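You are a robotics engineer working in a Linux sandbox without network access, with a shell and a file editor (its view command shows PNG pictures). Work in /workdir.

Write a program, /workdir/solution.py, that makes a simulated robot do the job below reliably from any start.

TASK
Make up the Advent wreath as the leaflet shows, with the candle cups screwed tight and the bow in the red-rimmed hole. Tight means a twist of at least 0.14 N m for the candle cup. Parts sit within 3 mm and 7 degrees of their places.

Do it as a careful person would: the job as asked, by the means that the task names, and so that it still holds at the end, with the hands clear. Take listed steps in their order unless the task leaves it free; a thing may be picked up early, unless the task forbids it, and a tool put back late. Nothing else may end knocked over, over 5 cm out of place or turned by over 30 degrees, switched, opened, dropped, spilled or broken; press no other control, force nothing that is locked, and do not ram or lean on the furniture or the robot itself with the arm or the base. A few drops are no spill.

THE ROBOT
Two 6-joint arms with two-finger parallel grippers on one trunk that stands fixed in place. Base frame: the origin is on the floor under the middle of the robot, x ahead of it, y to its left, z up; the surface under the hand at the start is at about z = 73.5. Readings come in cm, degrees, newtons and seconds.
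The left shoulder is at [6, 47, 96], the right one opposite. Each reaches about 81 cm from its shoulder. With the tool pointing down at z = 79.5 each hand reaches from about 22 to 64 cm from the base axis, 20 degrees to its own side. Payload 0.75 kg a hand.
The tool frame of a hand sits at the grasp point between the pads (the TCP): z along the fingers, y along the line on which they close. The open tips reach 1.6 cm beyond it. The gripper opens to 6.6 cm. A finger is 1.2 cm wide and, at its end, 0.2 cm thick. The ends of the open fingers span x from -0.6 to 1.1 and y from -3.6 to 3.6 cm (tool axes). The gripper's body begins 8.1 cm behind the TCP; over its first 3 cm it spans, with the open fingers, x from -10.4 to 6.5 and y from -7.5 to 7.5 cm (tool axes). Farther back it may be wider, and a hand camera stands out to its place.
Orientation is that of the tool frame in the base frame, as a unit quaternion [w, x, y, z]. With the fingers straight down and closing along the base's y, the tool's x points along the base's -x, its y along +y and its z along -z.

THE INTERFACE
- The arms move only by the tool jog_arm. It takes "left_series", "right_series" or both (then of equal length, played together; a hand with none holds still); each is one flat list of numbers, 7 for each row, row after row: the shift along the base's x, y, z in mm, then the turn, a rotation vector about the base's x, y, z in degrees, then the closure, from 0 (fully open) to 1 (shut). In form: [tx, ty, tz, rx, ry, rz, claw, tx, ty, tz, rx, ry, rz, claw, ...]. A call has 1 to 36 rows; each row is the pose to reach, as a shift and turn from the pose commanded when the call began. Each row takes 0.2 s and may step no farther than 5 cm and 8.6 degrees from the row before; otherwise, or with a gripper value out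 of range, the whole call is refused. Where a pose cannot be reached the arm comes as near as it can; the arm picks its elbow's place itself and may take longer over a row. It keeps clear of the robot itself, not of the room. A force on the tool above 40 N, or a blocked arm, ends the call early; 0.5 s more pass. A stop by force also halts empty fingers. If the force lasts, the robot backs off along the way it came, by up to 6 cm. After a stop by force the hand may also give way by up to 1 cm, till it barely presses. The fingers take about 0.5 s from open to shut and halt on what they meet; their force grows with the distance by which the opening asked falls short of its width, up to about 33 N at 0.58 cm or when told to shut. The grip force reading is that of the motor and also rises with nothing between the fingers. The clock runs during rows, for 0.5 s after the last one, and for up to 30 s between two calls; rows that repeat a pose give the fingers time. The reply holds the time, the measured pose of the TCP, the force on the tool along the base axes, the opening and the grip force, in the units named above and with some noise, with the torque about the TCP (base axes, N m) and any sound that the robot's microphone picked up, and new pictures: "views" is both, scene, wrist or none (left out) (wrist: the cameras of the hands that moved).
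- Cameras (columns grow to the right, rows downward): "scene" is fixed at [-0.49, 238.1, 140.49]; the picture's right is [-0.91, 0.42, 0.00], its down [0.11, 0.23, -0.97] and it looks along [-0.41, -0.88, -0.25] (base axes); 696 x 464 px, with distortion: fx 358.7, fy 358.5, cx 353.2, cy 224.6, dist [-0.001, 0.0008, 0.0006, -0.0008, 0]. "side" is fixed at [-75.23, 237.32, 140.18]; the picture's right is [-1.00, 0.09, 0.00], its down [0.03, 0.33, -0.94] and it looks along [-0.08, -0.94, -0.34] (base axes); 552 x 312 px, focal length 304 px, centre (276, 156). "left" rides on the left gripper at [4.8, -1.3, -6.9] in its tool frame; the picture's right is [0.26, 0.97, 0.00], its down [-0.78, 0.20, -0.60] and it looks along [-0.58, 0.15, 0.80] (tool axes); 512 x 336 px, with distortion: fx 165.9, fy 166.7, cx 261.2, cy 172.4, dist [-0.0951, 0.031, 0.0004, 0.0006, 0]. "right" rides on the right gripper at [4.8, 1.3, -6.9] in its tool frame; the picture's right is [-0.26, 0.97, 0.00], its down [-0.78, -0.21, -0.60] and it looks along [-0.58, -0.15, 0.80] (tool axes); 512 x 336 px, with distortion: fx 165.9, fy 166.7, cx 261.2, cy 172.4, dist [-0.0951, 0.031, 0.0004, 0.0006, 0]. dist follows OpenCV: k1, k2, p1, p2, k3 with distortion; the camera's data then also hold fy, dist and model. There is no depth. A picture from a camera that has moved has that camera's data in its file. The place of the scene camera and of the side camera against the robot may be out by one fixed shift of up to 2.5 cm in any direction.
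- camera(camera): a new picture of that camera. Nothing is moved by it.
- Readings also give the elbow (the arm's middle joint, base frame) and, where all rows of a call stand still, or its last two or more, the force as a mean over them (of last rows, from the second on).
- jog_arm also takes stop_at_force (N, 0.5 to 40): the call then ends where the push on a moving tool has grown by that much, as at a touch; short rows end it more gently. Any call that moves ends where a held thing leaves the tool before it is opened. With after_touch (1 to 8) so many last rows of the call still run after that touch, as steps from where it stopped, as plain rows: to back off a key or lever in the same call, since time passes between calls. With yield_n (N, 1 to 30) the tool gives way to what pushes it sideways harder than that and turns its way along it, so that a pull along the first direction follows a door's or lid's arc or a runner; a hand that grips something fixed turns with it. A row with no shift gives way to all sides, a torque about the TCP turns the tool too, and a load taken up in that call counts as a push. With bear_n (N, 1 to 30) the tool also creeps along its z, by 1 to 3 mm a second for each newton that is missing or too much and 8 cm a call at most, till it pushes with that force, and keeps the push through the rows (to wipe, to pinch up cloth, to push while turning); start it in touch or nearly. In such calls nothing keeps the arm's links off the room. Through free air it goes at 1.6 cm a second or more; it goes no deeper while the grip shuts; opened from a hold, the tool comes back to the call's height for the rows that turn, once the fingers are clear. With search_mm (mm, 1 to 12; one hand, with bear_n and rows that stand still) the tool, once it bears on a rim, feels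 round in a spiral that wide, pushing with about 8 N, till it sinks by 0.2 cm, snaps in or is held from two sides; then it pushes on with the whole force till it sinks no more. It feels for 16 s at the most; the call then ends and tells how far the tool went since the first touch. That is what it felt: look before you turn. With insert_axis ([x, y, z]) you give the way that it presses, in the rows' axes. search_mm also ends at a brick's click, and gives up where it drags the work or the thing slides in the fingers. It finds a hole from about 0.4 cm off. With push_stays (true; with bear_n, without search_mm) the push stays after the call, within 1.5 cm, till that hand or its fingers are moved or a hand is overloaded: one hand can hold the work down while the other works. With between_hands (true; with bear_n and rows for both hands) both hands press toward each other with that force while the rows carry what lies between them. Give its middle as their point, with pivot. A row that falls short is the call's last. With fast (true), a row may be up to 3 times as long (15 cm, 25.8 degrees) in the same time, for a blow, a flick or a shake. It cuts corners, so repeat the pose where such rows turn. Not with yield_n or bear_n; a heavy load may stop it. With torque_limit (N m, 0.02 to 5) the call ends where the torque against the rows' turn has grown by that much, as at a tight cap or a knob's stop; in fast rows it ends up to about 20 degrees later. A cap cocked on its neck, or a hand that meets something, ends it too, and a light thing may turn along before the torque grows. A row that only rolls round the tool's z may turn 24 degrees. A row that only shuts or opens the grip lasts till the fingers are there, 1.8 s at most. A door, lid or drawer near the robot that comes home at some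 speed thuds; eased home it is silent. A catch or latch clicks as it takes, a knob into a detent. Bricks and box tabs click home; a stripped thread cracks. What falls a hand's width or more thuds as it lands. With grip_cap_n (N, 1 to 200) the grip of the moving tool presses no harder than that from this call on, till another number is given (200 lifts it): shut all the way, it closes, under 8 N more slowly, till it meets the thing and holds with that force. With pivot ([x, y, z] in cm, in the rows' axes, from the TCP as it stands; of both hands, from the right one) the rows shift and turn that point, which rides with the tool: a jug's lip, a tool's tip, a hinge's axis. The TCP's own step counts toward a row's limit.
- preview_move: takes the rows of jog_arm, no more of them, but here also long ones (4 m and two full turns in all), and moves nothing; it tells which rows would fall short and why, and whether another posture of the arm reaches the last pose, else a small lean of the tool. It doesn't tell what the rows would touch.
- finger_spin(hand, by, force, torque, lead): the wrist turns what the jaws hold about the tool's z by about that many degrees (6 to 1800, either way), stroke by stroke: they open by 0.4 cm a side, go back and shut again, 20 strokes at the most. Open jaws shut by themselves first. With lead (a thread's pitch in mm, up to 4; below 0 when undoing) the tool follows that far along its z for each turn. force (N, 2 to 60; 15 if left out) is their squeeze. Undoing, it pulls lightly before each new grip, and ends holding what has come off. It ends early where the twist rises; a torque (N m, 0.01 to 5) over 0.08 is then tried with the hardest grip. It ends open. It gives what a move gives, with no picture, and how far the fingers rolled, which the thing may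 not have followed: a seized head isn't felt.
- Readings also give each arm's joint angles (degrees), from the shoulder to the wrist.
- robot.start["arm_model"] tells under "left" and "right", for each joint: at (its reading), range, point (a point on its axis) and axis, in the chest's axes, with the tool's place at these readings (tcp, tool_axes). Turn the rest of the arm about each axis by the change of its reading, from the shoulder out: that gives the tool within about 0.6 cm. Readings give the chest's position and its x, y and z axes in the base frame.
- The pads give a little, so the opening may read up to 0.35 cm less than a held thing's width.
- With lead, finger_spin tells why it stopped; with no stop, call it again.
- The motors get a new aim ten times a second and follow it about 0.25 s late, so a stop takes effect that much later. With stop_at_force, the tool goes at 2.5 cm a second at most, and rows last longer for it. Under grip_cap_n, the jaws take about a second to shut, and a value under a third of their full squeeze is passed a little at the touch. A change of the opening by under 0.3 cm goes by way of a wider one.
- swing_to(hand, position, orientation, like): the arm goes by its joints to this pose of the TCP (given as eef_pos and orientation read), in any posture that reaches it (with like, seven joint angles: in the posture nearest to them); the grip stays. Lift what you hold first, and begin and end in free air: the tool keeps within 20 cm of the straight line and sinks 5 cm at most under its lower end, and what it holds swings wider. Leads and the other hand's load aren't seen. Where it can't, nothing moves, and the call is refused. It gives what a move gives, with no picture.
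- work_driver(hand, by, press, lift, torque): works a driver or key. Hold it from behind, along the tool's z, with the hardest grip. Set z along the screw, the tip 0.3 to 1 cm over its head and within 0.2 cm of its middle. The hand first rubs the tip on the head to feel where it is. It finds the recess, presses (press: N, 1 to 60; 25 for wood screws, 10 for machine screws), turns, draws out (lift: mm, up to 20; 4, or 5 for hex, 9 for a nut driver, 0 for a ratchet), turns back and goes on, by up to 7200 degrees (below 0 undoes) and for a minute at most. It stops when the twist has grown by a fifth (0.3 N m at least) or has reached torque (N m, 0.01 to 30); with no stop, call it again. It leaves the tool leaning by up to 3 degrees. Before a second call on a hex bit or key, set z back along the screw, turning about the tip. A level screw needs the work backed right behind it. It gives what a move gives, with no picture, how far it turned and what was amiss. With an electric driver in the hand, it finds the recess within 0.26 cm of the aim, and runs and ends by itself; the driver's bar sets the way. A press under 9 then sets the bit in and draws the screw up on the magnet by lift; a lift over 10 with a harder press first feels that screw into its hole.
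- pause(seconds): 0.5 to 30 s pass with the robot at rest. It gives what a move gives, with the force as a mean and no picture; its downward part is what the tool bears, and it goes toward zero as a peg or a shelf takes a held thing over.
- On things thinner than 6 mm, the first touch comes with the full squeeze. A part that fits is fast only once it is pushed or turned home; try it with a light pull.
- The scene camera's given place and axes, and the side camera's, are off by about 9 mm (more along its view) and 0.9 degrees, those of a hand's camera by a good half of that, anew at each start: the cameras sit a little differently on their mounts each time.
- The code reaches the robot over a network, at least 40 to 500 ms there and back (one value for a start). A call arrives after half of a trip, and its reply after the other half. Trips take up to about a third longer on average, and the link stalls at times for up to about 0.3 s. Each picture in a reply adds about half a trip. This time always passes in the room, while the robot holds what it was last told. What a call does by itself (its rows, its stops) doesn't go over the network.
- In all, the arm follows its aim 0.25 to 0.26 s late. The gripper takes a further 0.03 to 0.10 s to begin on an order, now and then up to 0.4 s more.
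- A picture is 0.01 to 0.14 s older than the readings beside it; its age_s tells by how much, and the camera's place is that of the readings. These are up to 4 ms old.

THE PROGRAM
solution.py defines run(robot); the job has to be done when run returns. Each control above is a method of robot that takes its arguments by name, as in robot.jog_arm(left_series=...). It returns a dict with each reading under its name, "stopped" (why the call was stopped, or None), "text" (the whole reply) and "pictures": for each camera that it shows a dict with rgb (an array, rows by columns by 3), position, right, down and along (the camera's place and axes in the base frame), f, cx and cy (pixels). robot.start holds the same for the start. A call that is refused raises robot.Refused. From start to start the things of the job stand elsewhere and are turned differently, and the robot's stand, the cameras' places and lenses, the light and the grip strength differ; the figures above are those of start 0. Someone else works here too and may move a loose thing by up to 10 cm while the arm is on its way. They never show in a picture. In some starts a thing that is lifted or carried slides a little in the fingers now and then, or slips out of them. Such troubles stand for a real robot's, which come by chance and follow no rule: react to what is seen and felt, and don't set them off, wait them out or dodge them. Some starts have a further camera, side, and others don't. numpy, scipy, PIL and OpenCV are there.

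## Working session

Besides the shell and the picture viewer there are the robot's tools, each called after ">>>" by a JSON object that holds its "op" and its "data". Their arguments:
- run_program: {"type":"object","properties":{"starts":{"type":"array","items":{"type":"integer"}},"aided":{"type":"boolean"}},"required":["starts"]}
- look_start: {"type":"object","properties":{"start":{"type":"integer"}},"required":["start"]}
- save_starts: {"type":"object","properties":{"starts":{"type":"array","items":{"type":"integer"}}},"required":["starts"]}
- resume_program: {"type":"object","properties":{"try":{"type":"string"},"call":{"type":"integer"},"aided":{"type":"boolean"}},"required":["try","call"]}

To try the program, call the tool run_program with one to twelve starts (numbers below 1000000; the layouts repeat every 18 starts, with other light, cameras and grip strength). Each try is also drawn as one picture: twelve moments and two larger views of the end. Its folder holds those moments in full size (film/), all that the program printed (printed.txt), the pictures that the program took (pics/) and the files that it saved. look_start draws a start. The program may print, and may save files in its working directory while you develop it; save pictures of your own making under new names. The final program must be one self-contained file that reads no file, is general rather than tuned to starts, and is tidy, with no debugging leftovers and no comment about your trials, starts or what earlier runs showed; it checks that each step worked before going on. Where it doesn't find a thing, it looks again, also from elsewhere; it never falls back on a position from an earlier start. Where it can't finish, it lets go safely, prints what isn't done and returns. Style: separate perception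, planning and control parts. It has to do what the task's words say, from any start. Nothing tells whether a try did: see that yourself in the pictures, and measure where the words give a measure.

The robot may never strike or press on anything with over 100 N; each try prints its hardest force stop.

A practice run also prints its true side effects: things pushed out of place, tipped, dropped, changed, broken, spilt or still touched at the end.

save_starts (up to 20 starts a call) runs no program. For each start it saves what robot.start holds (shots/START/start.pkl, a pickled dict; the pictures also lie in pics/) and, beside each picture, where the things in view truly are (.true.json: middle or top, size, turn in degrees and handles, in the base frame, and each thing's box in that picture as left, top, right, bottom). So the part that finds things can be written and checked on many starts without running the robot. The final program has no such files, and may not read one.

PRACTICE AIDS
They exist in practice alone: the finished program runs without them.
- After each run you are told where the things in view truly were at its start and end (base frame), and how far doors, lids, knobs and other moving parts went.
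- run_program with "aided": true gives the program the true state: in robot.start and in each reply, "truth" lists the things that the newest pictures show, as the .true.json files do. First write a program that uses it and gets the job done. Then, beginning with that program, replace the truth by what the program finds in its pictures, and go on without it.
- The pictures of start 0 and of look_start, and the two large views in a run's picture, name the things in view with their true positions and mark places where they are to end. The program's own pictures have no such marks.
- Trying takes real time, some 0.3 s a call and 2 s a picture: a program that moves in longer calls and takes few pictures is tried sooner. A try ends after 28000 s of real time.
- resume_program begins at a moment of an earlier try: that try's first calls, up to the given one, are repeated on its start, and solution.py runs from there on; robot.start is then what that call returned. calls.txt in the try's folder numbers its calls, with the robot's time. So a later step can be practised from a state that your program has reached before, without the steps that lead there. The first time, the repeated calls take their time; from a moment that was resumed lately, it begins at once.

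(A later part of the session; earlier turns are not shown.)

```bash
cd /workdir; for s in 7 8 9; do echo "=== $s"; grep -v "travel" runs/022_start$s/dev.log | grep -v " site \| held \| lower " | cut -c1-190; done
```

```text
=== 7
[42] survey 40 Counter({'red': 1, 'purple': 1}) #0
[42] STEP 7 gold 
[44]   inspect gold [ 42.93 -43.98  76.24] [-0.11 -0.02 -0.12] 53 0.67 #1
[44]   move right 1.50 [0.15 0.   0.45] [-0.71  0.   -0.71] None 
[45]   pregrasp [-0.12  0.1   0.01] 0.78 #2
[47]   at [ 0.05 -0.05  0.08] [1.8 1.4 3.4] 
[48]   gap 2.95 19.80 
[61] PECK gold aim [0. 0. 0.] dry 1 [-0.29 -0.59 -0.19] a [ 0.34 -0.24 -2.89] b [ 0.   -0.15 -6.24] Fz [2.5 4.2 4.6] 
[68] PECK gold aim [-0.84 -0.86  0.  ] dry 3 [-0.02 -1.44  1.67] a [-1.12 -1.36 -1.74] b [-0.5  -1.32 -2.04] Fz [2.9 5.5 5.8] 
[75] PECK gold aim [0. 0. 0.] dry 3 [ 0.23 -0.4   0.35] a [ 0.14  1.13 -2.23] b [ 0.47  0.17 -2.88] Fz [2.8 4.5 5.4] 
[82] PECK gold aim [ 1.92 -0.57  0.  ] dry 3 [-0.28  0.85 -1.4 ] a [ 0.63 -0.49 -4.18] b [ 0.75 -0.69 -5.91] Fz [2.1 3.9 3.3] 
[88] PECK gold aim [0. 0. 0.] dry 2 [-0.42  0.68  0.55] a [-0.42  0.42 -2.33] b [-0.12  0.1  -4.93] Fz [3.3 3.7 5. ] 
[98] PECK gold aim [-1.04 -0.59  0.  ] dry 3 [1.1  0.06 2.16] a [-0.2  -0.82 -2.69] b [-0.13 -0.57 -5.57] Fz [2.5 2.9 3.2] 
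[105] PECK gold aim [0. 0. 0.] dry 3 [-1.74 -0.68 -0.31] a [ 2.36  1.04 -1.27] b [ 2.61  0.73 -1.6 ] Fz [3.  4.8 5.5] 
[112] PECK gold aim [-1.97 -0.37  0.  ] dry 3 [ 0.79 -0.49  2.25] a [-0.8  -0.43 -2.86] b [-0.69 -0.63 -5.11] Fz [2.3 3.2 3.9] 
[118] STEP 7 gold 
[121]   inspect gold [ 24.07 -30.62  76.2 ] [-0.03  0.13  0.  ] 72 0.69 #25
[121]   move right 1.80 [0.15 0.   0.9 ] [-0.71  0.   -0.71] None 
[122]   pregrasp [ 0.03 -0.03  0.  ] 0.69 #26
[124]   at [-0.08  0.04  0.05] [1.1 1.9 3.2] 
[125]   gap 3.04 19.60 
[137] PECK gold aim [0. 0. 0.] dry 3 [0.66 0.63 0.66] a [-0.75 -0.3  -1.81] b [-0.37 -0.08 -5.17] Fz [2.3 2.6 3.8] 
[147] PECK gold aim [-0.72 -0.96  0.  ] dry 3 [ 0.07 -0.25 -1.44] a [-0.79 -1.84 -1.29] b [-0.25 -1.59 -2.06] Fz [2.7 3.  4.6] 
[154] PECK gold aim [0. 0. 0.] dry 3 [-0.53  0.23  0.49] a [-0.15 -0.19 -4.35] b [-0.11 -0.57 -5.63] Fz [3.4 2.5 3.6] 
[159] PECK gold aim [ 1.98 -0.31  0.  ] dry 1 [0.8  0.32 0.29] a [ 0.91 -0.98 -2.27] b [ 0.94 -0.77 -2.97] Fz [2.3 2.8 5.8] 
[166] PECK gold aim [0. 0. 0.] dry 3 [-0.86  0.91 -2.4 ] a [-0.07 -0.94 -2.28] b [ 0.32 -0.88 -2.37] Fz [3.2 4.1 5.4] 
[173] PECK gold aim [-0.86 -0.84  0.  ] dry 3 [0.89 0.54 1.26] a [-0.23 -0.84 -1.6 ] b [ 0.14 -0.45 -2.98] Fz [3.2 2.8 4.8] 
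[180] PECK gold aim [0. 0. 0.] dry 3 [ 0.55 -0.44 -0.38] a [-0.36  0.48 -2.88] b [-0.02  0.25 -3.16] Fz [3.4 3.7 5.3] 
[185] PECK gold aim [-1.8  -0.87  0.  ] dry 1 [ 0.18 -0.31 -0.69] a [-0.44  0.35 -2.67] b [-0.2  -0.65 -3.34] Fz [2.8 3.7 3. ] 
[192] PECK gold aim [0. 0. 0.] dry 3 [-1.76  0.96 -2.03] a [ 0.01 -2.   -1.15] b [ 0.53 -1.54 -1.86] Fz [2.8 3.1 3.9] 
[199] PECK gold aim [0.24 1.18 0.  ] dry 3 [ 0.71 -0.43  1.25] a [-0.15 -0.16 -3.  ] b [ 0.14  0.38 -4.96] Fz [3.7 2.8 2.8] 
[207] PECK gold aim [0. 0. 0.] dry 1 [-0.34 -0.14  0.68] a [ 0.57  0.15 -2.84] b [ 0.78  0.15 -3.12] Fz [3.  3.2 3.7] 
[214] PECK gold aim [1.97 0.36 0.  ] dry 3 [-0.75 -0.32 -0.07] a [ 3.58 -0.05 -1.1 ] b [ 4.68 -0.09 -1.12] Fz [3.7 4.7 5.6] 
[219] PECK gold aim [0. 0. 0.] dry 1 [ 0.51 -0.47  0.23] a [ 0.21  1.22 -1.87] b [ 0.56  0.49 -2.5 ] Fz [2.2 3.5 4. ] 
[226] PECK gold aim [0.41 1.13 0.  ] dry 3 [ 0.52 -1.24  1.41] a [ 0.26  1.13 -2.19] b [ 0.74  0.92 -2.54] Fz [2.9 3.5 5.6] 
[236] PECK gold aim [0. 0. 0.] dry 3 [0.84 0.5  0.79] a [ 1.66  0.63 -2.38] b [ 1.77  0.41 -2.68] Fz [2.7 3.6 7.3] 
[243] PECK gold aim [0. 0. 0.] dry 3 [-0.7  -1.33  1.32] a [ 1.62  0.37 -2.22] b [ 2.08 -0.03 -2.47] Fz [2.7 2.6 4.6] 
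[249] PECK gold aim [0. 0. 0.] dry 2 [-0.34  0.41 -0.07] a [ 0.17  0.06 -2.12] b [-0.16 -0.11 -4.88] Fz [2.9 2.8 3.4] 
[250]     in [-0.15 -0.22 -7.61] [2.  1.3 2.2]  
[251]     in [ -0.23   0.11 -12.09] [-4.9 -3.4  3.7]  
[252]     in [ -0.54  -0.13 -14.92] [-3.8 -1.9  2.7]  
[253]     in [ -0.4   -0.24 -18.02] [-2.7 -1.9  2.7]  
[254]     in [ -0.51  -0.04 -20.39] [-10.2  -6.3   3.9]  
[255]     in [ -0.59  -0.34 -23.19] [-0.2 -0.7  5. ]  
[256]     in [ -0.2   -0.64 -23.22] [-4.2 -3.9  6.9]  
[257]     in [  0.03  -0.89 -23.32] [-10.2  -8.    9.4]  
[258]     true ([52.9, -2.5, 78.1], -91.0, 1) ([41.1, 0.0, 76.3], -90.0, 0) 
[259]     in [  1.15  -1.08 -23.26] [-6.5 -5.9 11.8]  
[261]     pulled [ -1.16   0.1  -21.31] [ 0.3  0.5 -7.3] ([52.8, -2.6, 78.3], -91.0, 1) ([41.1, 0.0, 76.3], -90.0, 0) 
[265]   confirm [-0.09  0.05 -0.08] 30.70 0.54 #67
[265]     true ([52.8, -2.5, 78.1], -91.0, 0) 
[265] END calls 265 pics 110 wall 1154 cpu 57 
=== 8
[42] survey 40 Counter({'cone': 1}) #0
[42] STEP 10 red 
[44]   inspect red [ 54.48 -59.71  74.65] [ 0.08  0.07 -0.11] 70 0.69 #1
[44]   move right 2.50 [0.15 0.   0.9 ] [-0.79  0.   -0.62] None 
[46]   pregrasp [-0.02 -0.03 -0.  ] 0.82 #2
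[48]   at [0.04 0.07 0.03] [-7.9  1.8  3.4] 
[49]   gap 3.04 19.20 
[62] PECK red aim [0. 0. 0.] dry 2 [-0.14 -0.39  0.35] a [-0.79 -1.12 -1.64] b [-0.87 -1.5  -1.86] Fz [2.5 3.4 5.5] 
[69] PECK red aim [-1.08 -0.52  0.  ] dry 3 [-1.17 -2.31  2.26] a [-1.94 -0.52 -1.39] b [-2.17 -0.9  -1.54] Fz [2.6 5.8 7.5] 
[75] PECK red aim [0. 0. 0.] dry 2 [ 0.18 -0.37  0.64] a [ 0.03  0.7  -2.99] b [-0.45 -0.22 -7.83] Fz [2.6 2.3 1.9] 
[82] PECK red aim [-1.39  1.44  0.  ] dry 3 [0.74 2.35 0.12] a [-1.75 -0.05 -1.27] b [-1.63  0.04 -1.71] Fz [3.1 2.3 5.7] 
[89] PECK red aim [0. 0. 0.] dry 3 [0.38 0.18 0.29] a [-1.17 -1.64 -1.66] b [-1.13 -2.11 -2.09] Fz [2.7 3.  5.4] 
[95] PECK red aim [ 1.18 -0.19  0.  ] dry 2 [ 0.24 -0.2  -0.2 ] a [ 0.8  -0.13 -1.94] b [ 0.58 -0.36 -4.11] Fz [2.4 2.5 3.1] 
[100] PECK red aim [0. 0. 0.] dry 1 [-0.04 -0.79  0.46] a [-0.87 -0.67 -1.64] b [-1.02 -0.99 -1.88] Fz [2.1 2.4 4.4] 
[107] PECK red aim [ 1.92 -0.54  0.  ] dry 3 [ 0.65 -0.15  0.35] a [ 0.83 -2.08 -1.29] b [ 0.68 -2.06 -1.47] Fz [3.2 3.1 4.7] 
[112] PECK red aim [0. 0. 0.] dry 1 [-0.6  -0.55  0.45] a [-0.05 -0.46 -2.01] b [ 0.06 -0.76 -2.24] Fz [2.2 3.  6.8] 
[119] PECK red aim [1.11 0.46 0.  ] dry 3 [ 0.25  0.53 -0.71] a [ 0.43 -0.15 -2.88] b [ 0.42 -0.3  -5.06] Fz [3.5 2.4 4.1] 
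[126] PECK red aim [0. 0. 0.] dry 3 [-0.9  -2.83  1.12] a [ 0.7   0.28 -3.26] b [ 0.57 -0.24 -5.34] Fz [2.2 2.8 3.1] 
[133] PECK red aim [ 1.08 -1.69  0.  ] dry 3 [ 0.34  0.4  -0.33] a [-0.61 -1.83 -1.4 ] b [-0.68 -2.15 -1.57] Fz [3.8 4.6 7.6] 
[140] PECK red aim [0. 0. 0.] dry 3 [0.19 1.07 0.31] a [-1.44 -2.5  -1.06] b [-1.41 -2.64 -1.04] Fz [3.2 2.8 6.3] 
[150] PECK red aim [ 0.2  -1.18  0.  ] dry 3 [-0.56  0.46  0.8 ] a [ 0.09 -0.8  -3.13] b [ 0.12 -0.94 -4.28] Fz [2.8 3.6 3.5] 
[157] PECK red aim [0. 0. 0.] dry 3 [-0.23 -0.81  1.42] a [ 0.93  1.31 -2.27] b [ 0.96  0.97 -2.6 ] Fz [3.1 4.3 7.1] 
[164] PECK red aim [0. 0. 0.] dry 3 [-1.15 -0.11  0.69] a [ 0.58  0.63 -2.67] b [ 0.43  0.37 -2.91] Fz [2.  4.  5.6] 
[171] PECK red aim [0. 0. 0.] dry 3 [0.07 0.16 0.  ] a [-0.22  0.76 -2.76] b [-0.02  0.52 -5.32] Fz [2.1 3.9 3.1] 
[172]     in [-0.33  0.15 -8.56] [-5.  -3.9  2.8]  
[173]     in [ -0.11   0.07 -11.17] [-5.8 -3.7  4.3]  
[174]     in [  0.32   0.04 -14.79] [-7.5 -4.3  3.5]  
[175]     in [  0.14   0.13 -17.32] [-8.2 -5.3  3.7]  
[176]     in [  0.11   0.17 -19.28] [-7.8 -5.6  5. ]  
[177]     in [  0.04   0.15 -20.53] [-8.4 -5.   6.7]  
[178]     in [  0.19  -0.05 -21.39] [-5.2 -4.3  7.5]  
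[179]     in [ -0.03  -0.02 -23.08] [-8.8 -5.7  9.8]  
[180]     in [ -0.01  -0.25 -23.17] [-9.7 -7.9 13. ]  
[181]     true ([40.9, -12.0, 78.1], -41.0, 2) None 
[182]     in [ -0.81  -0.62 -23.23] [-6.6 -6.2 15.4]  
[184]     pulled [ -0.97  -0.43 -16.75] [11.2  6.3 -5.6] ([41.0, -12.0, 78.7], -41.0, 1) None 
[188]   confirm [-0.01  0.05 -0.11] 26.70 0.55 #41
[188]     true ([41.0, -12.0, 78.1], -40.0, 0) 
[188] END calls 188 pics 83 wall 914 cpu 48 
=== 9
[42] survey 40 Counter({'cone': 1}) #0
[42] STEP 2 cone 
[44]   inspect cone [ 44.67 -50.63  75.73] [ 0.34 -0.06  0.01] 103 0.43 #1
[44]   move right 11.10 [0.2  0.   0.89] [-0.97  0.    0.26] [37.85 -0.25 76.27] 
[46]   pregrasp [-0.28 -0.18 -0.23] 0.33 #2
[48]       !! stops so far: 1, the hardest at 41 N / stopped in row 3 (right hand): the force on the tool passed its limit at 41 N (the readings are from after the stop); the commanded pose 
[48]   TROUBLE stopped in row 3 (right hand): the force on the tool passed its limit at 41 N (the readings are from after the stop); the commanded pose is now the measured one 
[50] STEP 2 cone 
[53]   inspect cone [ 47.81 -50.54  75.66] [ 0.31 -0.07  0.01] 95 0.25 #3
[61] search [ 47.5  -50.47  75.65] 7 Counter({'cone': 1}) #4
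[61]   TROUBLE the cone is no longer there 
[61] STEP 2 cone 
[63]   inspect cone [ 44.65 -50.62  75.73] [-0.02  0.01 -0.  ] 100 0.50 #5
[63]   move right 1.80 [0.19 0.   0.47] [-0.87  0.   -0.5 ] None 
[65]   pregrasp [ 0.1  -0.07 -0.03] 0.55 #6
[67]   at [0.53 0.08 1.54] [ 3.4 -2.8 23.3] 
[68]   gap 0.00 20.80 
[68]   TROUBLE the fingers missed the cone 
[70] STEP 2 cone 
[72]   inspect cone [ 47.78 -50.67  75.64] [ 3.13 -0.05 -0.09] 97 0.59 #7
[72]   move right 2.50 [0.19 0.   0.93] [-0.79  0.   -0.62] None 
[74]   pregrasp [ 0.12 -0.06 -0.04] 0.61 #8
[76]   at [ 0.03 -0.06  0.04] [ 2.  -0.5  3. ] 
[77]   gap 2.85 29.00 
[89] PECK cone aim [0. 0. 0.] dry 3 [-0.36  1.35 -1.4 ] a [ 0.81 -0.02 -1.07] b [ 1.31 -0.63 -1.24] Fz [4.5 3.7 8. ] 
[96] PECK cone aim [ 1.2  -0.04  0.  ] dry 3 [ 0.03  1.43 -1.05] a [ 2.17  0.54 -0.61] b [ 3.26 -0.18 -0.71] Fz [3.4 5.2 6.6] 
[103] PECK cone aim [0. 0. 0.] dry 3 [-1.47  0.94 -2.09] a [-0.09  0.21 -1.89] b [-0.11  0.14 -4.53] Fz [4.5 3.1 4.3] 
[110] PECK cone aim [-1.99  0.18  0.  ] dry 3 [1.06 0.49 0.58] a [-0.5  -1.26 -1.24] b [ 0.65 -1.68 -0.98] Fz [3.5 2.3 4.5] 
[115] PECK cone aim [0. 0. 0.] dry 1 [-0.17  0.35 -0.31] a [ 0.41 -0.21 -1.93] b [ 0.76 -0.58 -1.9 ] Fz [4.3 5.  6.3] 
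[122] PECK cone aim [-0.86 -0.84  0.  ] dry 3 [-0.81  0.19 -1.04] a [ 0.6  -0.09 -1.89] b [ 1.05 -0.62 -1.88] Fz [3.9 3.2 6. ] 
[129] PECK cone aim [0. 0. 0.] dry 3 [ 0.19 -0.94  1.55] a [ 1.09  0.56 -2.09] b [ 1.29  0.36 -2.01] Fz [3.8 4.7 6.2] 
[136] PECK cone aim [-1.4  -1.43  0.  ] dry 3 [1.36 0.96 0.71] a [-0.65 -0.92 -1.69] b [ 0.13 -0.88 -1.82] Fz [3.  5.  5.8] 
[143] PECK cone aim [0. 0. 0.] dry 3 [ 0.34  0.68 -0.6 ] a [ 1.1   0.29 -1.58] b [ 1.32 -0.13 -1.38] Fz [4.3 5.3 7.1] 
[150] PECK cone aim [0.73 0.95 0.  ] dry 3 [ 0.21 -2.49  2.75] a [ 0.24 -0.07 -1.94] b [ 1.02 -0.52 -1.82] Fz [3.9 6.1 6.8] 
[157] PECK cone aim [0. 0. 0.] dry 3 [ 0.41  0.48 -0.4 ] a [ 0.24 -2.57  0.81] b [ 0.82 -2.64 -0.15] Fz [3.6 3.9 5.1] 
[164] PECK cone aim [ 0.29 -1.98  0.  ] dry 3 [ 0.34 -0.78  0.72] a [ 0.94 -1.33 -1.42] b [ 1.22 -1.51 -1.42] Fz [4.2 6.  7.3] 
[171] PECK cone aim [0. 0. 0.] dry 3 [-0.6   0.12 -0.67] a [ 0.04 -0.67 -1.94] b [ 0.31 -0.87 -1.94] Fz [4.2 3.5 5.9] 
[176] PECK cone aim [-1.16 -0.29  0.  ] dry 1 [-0.25 -0.18 -0.14] a [-0.51 -0.55 -1.79] b [ 0.67 -0.74 -1.62] Fz [3.4 3.7 5.8] 
[183] PECK cone aim [0. 0. 0.] dry 3 [-0.16 -0.    0.44] a [ 0.5  -1.72 -0.76] b [ 0.71 -2.12 -1.51] Fz [3.8 2.7 6.3] 
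[190] PECK cone aim [0. 0. 0.] dry 3 [-0.01  2.13 -0.77] a [ 0.39 -1.05 -1.15] b [ 0.69 -1.28 -1.16] Fz [3.9 4.5 7.2] 
[196] PECK cone aim [0. 0. 0.] dry 2 [-0.83 -0.2  -0.23] a [ 1.    0.03 -2.11] b [ 1.39 -0.41 -2.05] Fz [3.5 5.8 7.7] 
[201] PECK cone aim [0. 0. 0.] dry 1 [-0.57 -0.25  0.37] a [ 0.64 -0.06 -1.93] b [ 1.09 -0.43 -1.99] Fz [2.8 4.8 8.1] 
[208] PECK cone aim [0. 0. 0.] dry 3 [-1.16 -1.02 -0.84] a [ 0.74 -1.46 -0.91] b [ 1.1  -1.71 -0.75] Fz [4.  5.8 6. ] 
[215] PECK cone aim [0. 0. 0.] dry 3 [ 1.64  0.16 -0.59] a [ 0.75 -0.9  -1.22] b [ 0.88 -1.12 -1.38] Fz [3.2 3.6 7.4] 
[220] PECK cone aim [0. 0. 0.] dry 1 [-0.25  0.25  0.36] a [ 2.03 -1.85  0.03] b [ 2.35 -1.94  0.02] Fz [4.3 4.8 6.1] 
[227] PECK cone aim [0. 0. 0.] dry 3 [-0.37  0.44  0.34] a [ 1.15 -0.95 -1.39] b [ 1.41 -1.33 -1.4 ] Fz [3.2 4.9 6.8] 
[232] PECK cone aim [0. 0. 0.] dry 1 [-0.25  0.4   0.08] a [ 0.84 -1.46 -1.46] b [ 1.02 -1.71 -1.41] Fz [3.4 3.8 7.1] 
[239] PECK cone aim [0. 0. 0.] dry 3 [ 1.18 -0.26  1.  ] a [ 0.3  -0.89 -0.72] b [ 0.94 -0.36 -1.71] Fz [2.1 3.4 5.1] 
[246] PECK cone aim [0. 0. 0.] dry 3 [-1.56  0.87 -1.1 ] a [ 1.14  0.16 -1.17] b [ 1.4  -0.47 -1.13] Fz [3.9 5.1 6.4] 
[253] PECK cone aim [0. 0. 0.] dry 3 [ 1.76 -0.01  1.42] a [ 0.81  0.32 -1.28] b [ 1.47 -0.05 -1.34] Fz [3.5 6.4 7.7] 
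[254]     in [ 2.23 -0.83 -1.47] [-4.9 -9.8  8.2] stops so far: 1, the hardest at 41 N 
[255]     in [ 2.81 -1.2  -1.46] [-4.8 -8.6  9.3] stops so far: 1, the hardest at 41 N 
[256]     in [ 3.93 -1.76 -1.9 ] [-4.6 -9.  10.5] stops so far: 1, the hardest at 41 N 
[257]     in [ 5.39 -2.43 -2.11] [-5.8 -9.4 11.8] stops so far: 1, the hardest at 41 N 
[258]     in [ 7.05 -2.72 -2.62] [-5.7 -7.  12.8] stops so far: 1, the hardest at 41 N 
[259]     in [ 8.43 -1.95 -6.93] [-4.4 -7.  11.2] stops so far: 1, the hardest at 41 N 
[260]     in [ 8.82 -1.96 -7.56] [-6.1 -9.4 12.9] stops so far: 1, the hardest at 41 N 
[261]     in [ 9.85 -2.24 -8.11] [-4.6 -8.9 14.2] stops so far: 1, the hardest at 41 N 
[262]     in [10.65 -2.48 -8.83] [ -8.2 -11.5  16.2] stops so far: 1, the hardest at 41 N 
[263]     true ([35.6, 11.5, 79.8], 152.0, 22) ([40.7, -0.5, 76.3], -88.0, 0) 
[264]     in [12.   -2.61 -9.19] [-6.3 -9.4 17. ] stops so far: 1, the hardest at 41 N 
[266]     pulled [10.63 -0.53 -6.99] [ 7.2 12.  -9.4] ([35.5, 11.4, 80.0], 152.0, 20) ([40.7, -0.5, 76.3], -88.0, 0) 
[270]   confirm [-0.34  1.4   1.44] 25.70 0.59 #61
[270]     true ([35.5, 11.6, 79.9], 153.0, 26) 
[270] END calls 270 pics 112 wall 1336 cpu 71 
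```

```bash
cd /workdir; cat src/45_world.py src/50_planning.py
```

```text
# ======================================================================
# Perception: what stands where
# ======================================================================

class World:
    """The wreath, the parts and the fixed things round them, as distances for the planner."""

    CELL = 0.25
    BOARD, RACK, RIM = 0.9, 2.5, 3.0
    CUP_SEAT = 0.05
    LEAFLET_DEPTH, LEAFLET_HEIGHT = 22.0, 27.0
    TRUNK_FRONT, TRUNK_TOP = 16.5, 89.0
    TABLE_DEPTH, TABLE_WIDTH = 46.0, 68.0

    def __init__(self, calibration):
        self.centre, self.yaw = calibration.values[:3].copy(), calibration.values[3]
        self.board = self.centre[2] - self.RIM
        self.area = np.array([[self.TRUNK_FRONT + 2, self.centre[1] - 66], [self.centre[0] + 38, self.centre[1] + 62]])
        self.cells = np.stack(np.meshgrid(*(np.arange(low, high, self.CELL) for low, high in self.area.T),
                                          indexing="ij"), axis=-1)
        self.to_board = np.zeros(self.cells.shape[:2], np.float32)
        self.to_rack = self.to_board + 50
        self.leaflet = self.centre[0] + RING + 4, self.centre[1] - 22, self.centre[1] + 22
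        self.corner = self.centre[:2] + [self.TABLE_DEPTH, -self.TABLE_WIDTH]
        self.headroom = 14.0
        self.loose, self.seated = [], {}

    def site(self, index):
        return self.centre + RING * heading(BEARINGS[index] + self.yaw)

    def mark(self, index):
        return standing("hole" if SITES[index][1] == "hole" else "disc", self.site(index))

    def seat(self, index, kind):
        """Where a part belongs."""
        height = -2.2 if kind in PICKS else self.CUP_SEAT + (1.1 if kind in CANDLES else 0)
        return standing(kind, self.site(index) + height * UP)

    def topmost(self, index):
        return self.seat(index, self.seated[index][-1]) if self.seated.get(index) else self.mark(index)

    def parts(self):
        return self.loose + [self.seat(index, kind) for index, kinds in self.seated.items() for kind in kinds]

    def level(self, height):
        return np.concatenate([self.cells, np.full(self.cells.shape[:2] + (1,), self.board + height)], axis=-1)

    def map_leaflet(self, views):
        """The leaflet is the pale thing that stands on the board behind the wreath."""
        (grey,), _ = consensus(views, self.level(0), ["grey"])
        x, y = self.cells[:, 0, 0], self.cells[0, :, 1]
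        rows = np.flatnonzero((grey[:, np.abs(y - self.centre[1]) < 10].mean(axis=1) > 0.4) & (x > self.centre[0] + RING))
        if len(rows):
            pale = (grey[rows[0]:rows[0] + 8].mean(axis=0) > 0.3) & (np.abs(y - self.centre[1]) < 30)
            labels, _ = ndimage.label(ndimage.binary_closing(pale, iterations=12))
            span = y[labels == np.bincount(labels[labels > 0], minlength=1).argmax()]
            self.leaflet = x[rows[0]] - 1.0, span.min() - 0.5, span.max() + 0.5

    def map_ground(self, views):
        """Where the board ends and where the racks stand."""
        views = [covered(view, [hull for part in self.loose for hull in part.hull(0.15)]) for view in views]
        (grey,), weight = consensus(views, self.level(0), ["grey"])
        weight = np.minimum(weight, 1)
        table = ndimage.gaussian_filter(grey * weight, 4) > 0.55 * ndimage.gaussian_filter(weight, 4) + 1e-3
        self.to_board = np.float32(self.CELL * ndimage.distance_transform_edt(table))
        (rack,), weight = consensus(views, self.level(self.RACK - 0.2), ["rack"])
        rack = ndimage.binary_opening(ndimage.binary_closing((rack > 0.55) & (weight > 0.5), iterations=3), iterations=2)
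        self.to_rack = np.float32(self.CELL * ndimage.distance_transform_edt(~rack))
        self.headroom = 0.0

    def slab_distance(self, points, to_edge, top):
        aside = sample(to_edge, (points[:, 1::-1] - self.area[0, ::-1]) / self.CELL)
        inside = np.all((points[:, :2] > self.area[0]) & (points[:, :2] < self.area[1] - self.CELL), axis=1)
        above = points[:, 2] - top
        return np.where(inside, np.where(aside > 0, np.hypot(aside, np.maximum(above, 0)), above), 50)

    def fixed_distance(self, points):
        """To the leaflet, the wreath, the robot's trunk, the walls and the spool in their corner."""
        x, y, z = points.T
        front, right, left = self.leaflet
        half, height = self.LEAFLET_DEPTH / 2, self.LEAFLET_HEIGHT
        slope = (np.abs(x - front - half) * height + (z - self.board - height) * half) / np.hypot(half, height)
        aside = np.maximum(right - y, y - left)
        leaflet = np.hypot(np.maximum(slope, 0), np.maximum(aside, 0)) + np.minimum(np.maximum(slope, aside), 0)
        out = np.maximum(np.abs(np.hypot(x - self.centre[0], y - self.centre[1]) - RING) - 1.2, 0)
        wreath = np.hypot(out, np.maximum(z - self.centre[2] + 1.7, 0)) - 1.7
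        trunk = np.maximum(x - self.TRUNK_FRONT, z - self.TRUNK_TOP)
        back, side = self.corner[0] - x, y - self.corner[1]
        spool = np.maximum(np.hypot(back - 9, side - 9) - 7.5, z - self.board - 8)
        return np.min([leaflet, wreath, trunk, back, side, spool], axis=0)

    def distance(self, points, without=(), give=0.0):
        """To the nearest thing, leaving out some loose parts and letting the others yield by a give."""
        nearest = np.minimum(self.fixed_distance(points), points[:, 2] - self.board - self.headroom + self.BOARD)
        low = np.flatnonzero(points[:, 2] < self.board + 23)
        points, least = points[low], nearest[low]
        if len(low):
            least = np.minimum(least, self.slab_distance(points, self.to_board, self.board))
            least = np.minimum(least, self.slab_distance(points, self.to_rack, self.board + self.RACK))
        for part in self.parts():
            if part not in without:
                reach = part.shape.middle + 5
                near = np.flatnonzero((np.abs(points[:, 0] - part.centre[0]) < reach)
                                      & (np.abs(points[:, 1] - part.centre[1]) < reach))
                yields = give if part in self.loose and part.kind not in CANDLES else 0
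                least[near] = np.minimum(least[near], part.distance(points[near]) + yields)
        nearest[low] = least
        return nearest


# ======================================================================
# Planning: grips, viewpoints and routes
# ======================================================================

OPEN = 6.6
# For each kind: heights to grip at, leans of the hand that show the camera its foot (the best first), the grip's
# force, the tilt at which it rests on the board, and how far it goes into its place.
Handling = collections.namedtuple("Handling", "heights leans squeeze rest depth")
PICK_LEANS = (45, 52, 38, 60, 67)
CANDLE_LEANS = (45, 35, 25, 55, 65)
HANDLING = {
    "cup": Handling((2.15, 2.35, 2.55), (0, 10, -10, 18, -18, 26, -26), 20, 0, 0.75),
    "bow": Handling((3.1,), PICK_LEANS, 40, 52, 2.2),
    "cone": Handling((3.55,), PICK_LEANS, 40, 88, 2.2),
    "gold": Handling((4.22,), PICK_LEANS, 20, 72, 2.2),
    "red": Handling((4.22,), PICK_LEANS, 20, 72, 2.2),
    "purple": Handling((5.5, 7, 8.5, 10), CANDLE_LEANS, 20, 0, 2.2),
    "pink": Handling((5.5, 7, 8.5, 10), CANDLE_LEANS, 20, 0, 2.2),
}
CAMERA = np.array([4.8, 0.0, -6.9])
STAND_OFF = 4.5
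Move = collections.namedtuple("Move", "cost side part grip pose goal")


def width_of(kind):
    shape = SHAPES[kind]
    return 2 * float(shape.radius(HANDLING[kind].heights[0] - shape.middle))


def opening(kind):
    return min(round(width_of(kind) + 1.1, 1), OPEN)


def way_out(axes):
    """The direction in which open fingers leave what lies between them."""
    return unit(UP - axes[..., 1] * axes[..., 2, 1, None] - axes[..., 2])


@functools.cache
def grips_for(kind, seating):
    """Ways to hold a part, as its pose in the tool frame, and a cost for each."""
    shape, handling = SHAPES[kind], HANDLING[kind]
    points, radii = hand_spheres(round(width_of(kind) + 0.7, 1))
    grips, costs = [], []
    leans = handling.leans if seating else range(-120, 121, 15)
    pads = [(0, 0, 1.0)] if kind == "cup" else [(0.15, 0, back) for back in (0, 0.45, 0.9)]
    for lean, height, pad in itertools.product(leans, handling.heights, pads):
        axis = np.array([-np.sin(lean * RAD), 0, -np.cos(lean * RAD)])
        grip = Part(kind, pad + (shape.middle - height) * axis, axis)
        sight = grip.foot - 2 * axis - CAMERA
        if np.all(grip.distance(points) > radii - 0.1) and (not seating or sight[0] < 0.08 * sight[2]):
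            grips.append(grip)
            costs.append(1.5 * (pad[2] - pads[0][2]) ** 2 + (height - handling.heights[0]) / (1 if kind == "cup" else 6)
                         + seating * abs(lean - leans[0]) / (10 if kind == "cup" else 40))
    return grips, np.array(costs)


class Planner:
    """Chooses hand poses that the arms reach in a good posture and clear of everything."""

    SPINS = np.arange(0, 360, 15)

    def __init__(self, arms, world):
        self.arms, self.world = arms, world
        self.leeway = 0.15

    def body(self, side, q, gap, held=None):
        """Spheres round an arm, its hand and what that holds, for many postures."""
        places, axes, joints, _ = self.arms.kinematics[side].chain(q)
        centres, radii = hand_spheres(round(gap, 1))
        if held is not None:
            centres, radii = (np.concatenate(pair) for pair in zip((centres, radii), held.spheres()))
        shares = np.linspace(0.2, 1, 5)[:, None]
        links = [joints[:, None, i] + shares * (joints[:, None, i + 1] - joints[:, None, i]) for i in (1, 2)]
        points = np.concatenate([places[:, None] + centres @ np.swapaxes(axes, 1, 2), *links], axis=1)
        return points, np.r_[radii, [5.0] * 5, [4.0] * 5]

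    def arm_distance(self, side, points):
        """From an arm as it stands."""
        (theirs,), radii = self.body(side, self.arms.joints(side)[None], self.arms.gap(side), self.arms.held[side])
        distance = np.full(len(points), 50.0)
        near = np.all((points > theirs.min(axis=0) - 12) & (points < theirs.max(axis=0) + 12), axis=1)
        if near.any():
            distance[near] = (cdist(points[near], theirs) - radii).min(axis=1)
        return distance

    def clearance(self, side, q, gap, held=None, without=(), give=0.0):
        points, radii = self.body(side, q, gap, held)
        flat = points.reshape(-1, 3)
        distance = np.minimum(self.world.distance(flat, without, give), self.arm_distance(other(side), flat) - 1.0)
        return (distance.reshape(len(q), -1) - radii).min(axis=1)

    def posture(self, side, q):
        """A cost that keeps the arm from its limits and from a straight elbow or wrist."""
        cost = (1.5 * ramp(q[..., 2], 50, 24) + ramp(q[..., 2], 135, 160) + 1.5 * ramp(q[..., 4], 40, 18)
                + np.abs(q[..., 3]) / 120 + ramp(np.abs(q[..., 5]), 140, 175))
        allowed = self.arms.kinematics[side].allows(q, 9) & (q[..., 2] > 24) & (q[..., 2] < 160) & (q[..., 4] > 18)
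        return np.where(allowed, cost, np.inf)

    def joints(self, side, places, axes):
        return self.arms.kinematics[side].solutions(places, axes)[0]

    def work_cost(self, side, places, axes, gap, without):
        """Cost of many poses for taking or leaving a part, with the ways in and out."""
        back = way_out(axes)
        stations = [self.joints(side, places + shift, axes) for shift in (0, 1.5 * back, STAND_OFF * back, 2.5 * UP, 5 * UP)]
        postures = np.array([self.posture(side, q) for q in stations])
        cost = np.where((axes[:, 2, 2] < -0.2) & np.isfinite(postures).all(axis=0), postures[0], np.inf)
        room = np.full(len(cost), 0.8)
        for q in stations:
            live = np.flatnonzero(np.isfinite(cost) & (room > -self.leeway))
            if len(live):
                room[live] = np.minimum(room[live], self.clearance(side, q[live], gap, None, without, 0.25))
        return np.where(room > -self.leeway, cost + 4 * (0.8 - room) ** 2, np.inf)

    def best_poses(self, side, part, grips, without=(), watch=None, like=None):
        """For each grip, the cost, place and axes of the best hand pose round a part; the camera may have to see a
        point, and the axes to stay like given ones."""
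        own = frame(np.array([grip.axis for grip in grips]), [0.0, 1.0, 0.0])
        spins = self.SPINS if like is None else self.SPINS / 2 - 90
        start = frame(part.axis, None if like is None else like[:, 1])
        axes = ((start @ about_z(spins)) @ np.swapaxes(own, 1, 2)[:, None]).reshape(-1, 3, 3)
        places = part.centre - apply(axes, np.repeat([grip.centre for grip in grips], len(spins), axis=0))
        cost = self.work_cost(side, places, axes, opening(part.kind), without)
        if like is not None:
            cost += np.tile(np.abs(spins) / 20 + 0.5 * (spins != 0), len(grips))
        elif watch is not None and part.kind == "cup":
            free = np.isfinite(cost).reshape(len(grips), -1)
            sweep = sum(np.cumprod([np.roll(free, way * step, axis=1) for step in (1, 2, 3)], axis=0).sum(axis=0)
                        for way in (1, -1))
            cost += 5 * ramp(sweep.ravel(), 6, 2)
        live = np.flatnonzero(np.isfinite(cost))
        if watch is not None and len(live):
            cameras = places[live] + axes[live] @ CAMERA + (HANDLING[part.kind].depth + 0.5) * UP
            cost[live] += 6 * ramp(self.sight_room(cameras, watch), 0.6, 0.0)
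        best = np.argmin(cost.reshape(len(grips), -1), axis=1) + len(spins) * np.arange(len(grips))
        return cost[best], places[best], axes[best]

    def sight_room(self, cameras, target, arm=None, without=()):
        """How far the lines from cameras to a target stay from everything."""
        steps = np.linspace(2.2, norm(cameras - target), 12).T
        points = (target + steps[..., None] * unit(cameras - target)[:, None]).reshape(-1, 3)
        room = self.world.distance(points, without)
        if arm is not None:
            room = np.minimum(room, self.arm_distance(arm, points))
        return room.reshape(len(cameras), -1).min(axis=1)

    def seating(self, side, site, grips, like=None):
        """Best poses in which a hand leaves a part at its site."""
        kind = grips[0].kind
        seat = self.world.seat(site, kind)
        mouth = seat.foot + HANDLING[kind].depth * UP
        return self.best_poses(side, seat.moved(0.6 * (kind in PICKS) * UP, np.eye(3)), grips, (), mouth, like)

    def sweep(self, side, pivot, local, axes):
        """Between which turns about the vertical through a pivot a hand best works, its local point on the pivot."""
        spins = np.arange(-180, 181, 5)
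        turned = about_z(spins) @ axes
        q = self.joints(side, pivot - turned @ local, turned)
        cost = self.posture(side, q)
        cost[:-1][np.abs(np.diff(q, axis=0)).max(axis=1) > 25] = np.inf
        live = np.flatnonzero(np.isfinite(cost))
        cost[live[self.clearance(side, q[live], opening("cup")) < 0]] = np.inf
        cost[spins == 0] = min(cost[spins == 0], 2)
        runs, _ = ndimage.label(np.isfinite(cost))
        usable = np.flatnonzero(runs == runs[spins == 0])
        count = min(len(usable), 27)
        first = np.argmin(np.convolve(cost[usable] + np.abs(spins[usable]) / 200, np.ones(count), "valid"))
        return spins[usable[first]], spins[usable[first + count - 1]]

    def carry(self, side, part, grips, costs, goal=None):
        """The best move that takes a part with one of some grips, each with its further cost."""
        usable = np.flatnonzero(np.isfinite(costs))
        if not len(usable):
            return Move(np.inf, side, part, None, None, goal)
        cost, places, axes = self.best_poses(side, part, [grips[index] for index in usable], (part,))
        best = np.argmin(cost + costs[usable])
        return Move(cost[best] + costs[usable[best]], side, part, grips[usable[best]], (places[best], axes[best]), goal)

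    def rests(self, part):
        """Poses on the board, in or beside the wreath, in which a part may be put down for a new grip."""
        tilt = HANDLING[part.kind].rest
        spots = [(0, 0), (-3, 0), (0, 3.5), (0, -3.5), (3, 0), (-13, 15), (-13, -15), (-3, 21), (-3, -21)]
        for spot, azimuth in itertools.product(spots, range(0, 360, 45) if tilt else [0]):
            axis = heading(azimuth) * np.sin(tilt * RAD) + UP * np.cos(tilt * RAD)
            rest = Part(part.kind, [*(self.world.centre[:2] + spot), self.world.board + part.shape.depth(axis)], axis)
            points, radii = rest.spheres()
            points[:, 2] = self.world.board + 2.4
            if np.all(self.world.distance(points, (part,)) > np.minimum(radii + 1.0, 2.3)):
                yield rest

    def next_move(self, site, parts):
        """The best move of one of some parts to a site or, if none gets there, to where it can be gripped anew."""
        grips, costs = grips_for(parts[0].kind, True)
        at_site = {side: costs + self.seating(side, site, grips)[0] for side in SIDES}

        def direct(part):
            return min((self.carry(side, part, grips, at_site[side]) for side in SIDES), key=lambda move: move.cost)

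        best = min(map(direct, parts), key=lambda move: move.cost)
        if best.cost < (3.5 if parts[0].kind == "cup" else 8):
            return best
        any_grips, any_costs = grips_for(parts[0].kind, False)
        takes = [(side, part, *self.best_poses(side, part, any_grips, (part,))) for side in SIDES for part in parts]
        takes = sorted(takes, key=lambda take: np.min(take[2] + any_costs))[:3]
        onward = [(direct(rest).cost + norm(rest.centre - self.world.centre) / 15, rest) for rest in self.rests(parts[0])]
        for further, rest in sorted(onward, key=lambda pair: pair[0]):
            for side, part, cost, places, axes in takes:
                usable = np.flatnonzero(further + 2.5 + cost + any_costs < best.cost)
                if len(usable):
                    total = further + 2.5 + (cost + any_costs)[usable] + self.best_poses(
                        side, rest, [any_grips[index] for index in usable], (part,))[0]
                    index = usable[np.argmin(total)]
                    if total.min() < best.cost:
                        best = Move(total.min(), side, part, any_grips[index], (places[index], axes[index]), rest)
        return best if np.isfinite(best.cost) else None

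    def outlooks(self, side, targets, sights, distances):
        """Postures, at random, whose camera sees targets from given directions clear of the fingers, with costs."""
        count = len(sights)
        rays = unit(np.c_[-np.tan(RANDOM.uniform(6, 18, count) * RAD), RANDOM.uniform(-0.3, 0.3, count), np.ones(count)])
        axes = frame(-sights, scatter(1, count)) @ np.swapaxes(frame(rays), 1, 2)
        cameras = targets + sights * distances[:, None]
        q = self.joints(side, cameras - axes @ self.arms.calibration.mount(side)[0], axes)
        cost = self.posture(side, q) + np.abs(q - self.arms.joints(side)).max(axis=1) / 150
        live = np.flatnonzero(np.isfinite(cost))
        if len(live):
            room = self.clearance(side, q[live], self.arms.gap(side))
            cost[live] = np.where(room > 0.8, cost[live] + ramp(room, 2, 0.8), np.inf)
        return q, cameras, axes, np.nan_to_num(cost, nan=np.inf, posinf=np.inf)

    def vantage(self, side, target, distance, dislike, without=()):
        """A posture from which a hand sees a target; dislike gives a cost to each direction from the target."""
        sights = unit(scatter(1, 20000))
        sights = sights[sights[:, 2] > 0.25]
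        sights = sights[RANDOM.choice(np.argsort(dislike(sights))[:len(sights) // 2], 7000)]
        distances = distance * RANDOM.uniform(1, 1.7, len(sights))
        q, cameras, _, cost = self.outlooks(side, target, sights, distances)
        cost = 0.5 * cost + dislike(sights) + 4 * (distances / distance - 1)
        live = np.argsort(cost)[:600]
        cost = cost[live] + 8 * ramp(self.sight_room(cameras[live], target, other(side), without), 0.7, 0.0)
        return q[live[np.argmin(cost)]] if np.isfinite(cost.min()) else None

    def survey_pose(self, side, points, need):
        """The posture that shows most of what needs seeing, which points it shows, and their need's sum."""
        count = 2500
        targets = points[RANDOM.choice(len(points), count, p=need / need.sum())] + scatter([4, 4, 0], count)
        sights = unit(UP + scatter([0.4, 0.4, 0], count))
        q, cameras, axes, cost = self.outlooks(side, targets, sights, RANDOM.uniform(22, 32, count))
        offsets = points - cameras[:, None]
        x, y, z = np.moveaxis(offsets @ axes, -1, 0)
        shown = ((x < -0.02 * z) & (x > -0.45 * z) & (np.abs(y) < 0.9 * z)) * ramp(norm(offsets), 42, 30) * ramp(
            -unit(offsets)[..., 2], 0.55, 0.75)
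        gain = np.minimum(shown, need).sum(axis=1) / (1 + 0.1 * cost)
        return q[gain.argmax()], shown[gain.argmax()], gain.max()

    def route(self, side, goal):
        """Postures between which an arm moves straight in its joints to reach a goal untouched; None if there are none."""
        arm, gap, held = self.arms.kinematics[side], self.arms.gap(side), self.arms.held[side]
        ends = np.array([self.arms.joints(side), goal])
        places, axes = arm.forward(ends)
        shifts = [length * way for way in (UP, -axes[..., 2], unit(arm.shoulder - places + 30 * UP)) for length in (4, 8, 14)]
        lifted = np.vstack([self.joints(side, places + shift, axes) for shift in shifts])
        shares = RANDOM.uniform(0, 1, (60, 1))
        between = ends[0] + shares * (ends[1] - ends[0]) + RANDOM.normal(size=(60, 6)) * [12, 12, 15, 10, 15, 10] - [0, 12, 0, 0, 0, 0]
        nodes = np.vstack([lifted, between])
        nodes = np.vstack([ends, nodes[np.isfinite(self.posture(side, nodes))]])
        rooms = self.clearance(side, nodes, gap, held)

        def free(a, b):
            path = np.linspace(nodes[a], nodes[b], 3 + int(np.abs(nodes[a] - nodes[b]) @ [1, 1, 0.8, 0.3, 0.4, 0.2] / 1.2))
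            from_ends = norm(arm.forward(path)[0][:, None] - places)
            return np.all(self.clearance(side, path, gap, held) > np.minimum(
                1.5, (rooms[:2] - 0.25 + 0.25 * from_ends).min(axis=1)))

        lengths = 15 + norm((nodes[:, None] - nodes) * [1, 1, 1, 0.4, 0.5, 0.3])
        cramped = 2 + np.flatnonzero(rooms[2:] < 1.0)
        lengths[cramped] = lengths[:, cramped] = 0
        checked = set()
        for _ in range(400):
            distance, towards = dijkstra(lengths, indices=1, return_predecessors=True)
            if not np.isfinite(distance[0]):
                break
            way = [0]
            while way[-1] != 1:
                way.append(towards[way[-1]])
            for a, b in zip(way, way[1:]):
                if (a, b) not in checked and not free(a, b):
                    lengths[a, b] = lengths[b, a] = 0
                    break
                checked.add((a, b))
            else:
                return nodes[way[1:]]
        return None
```

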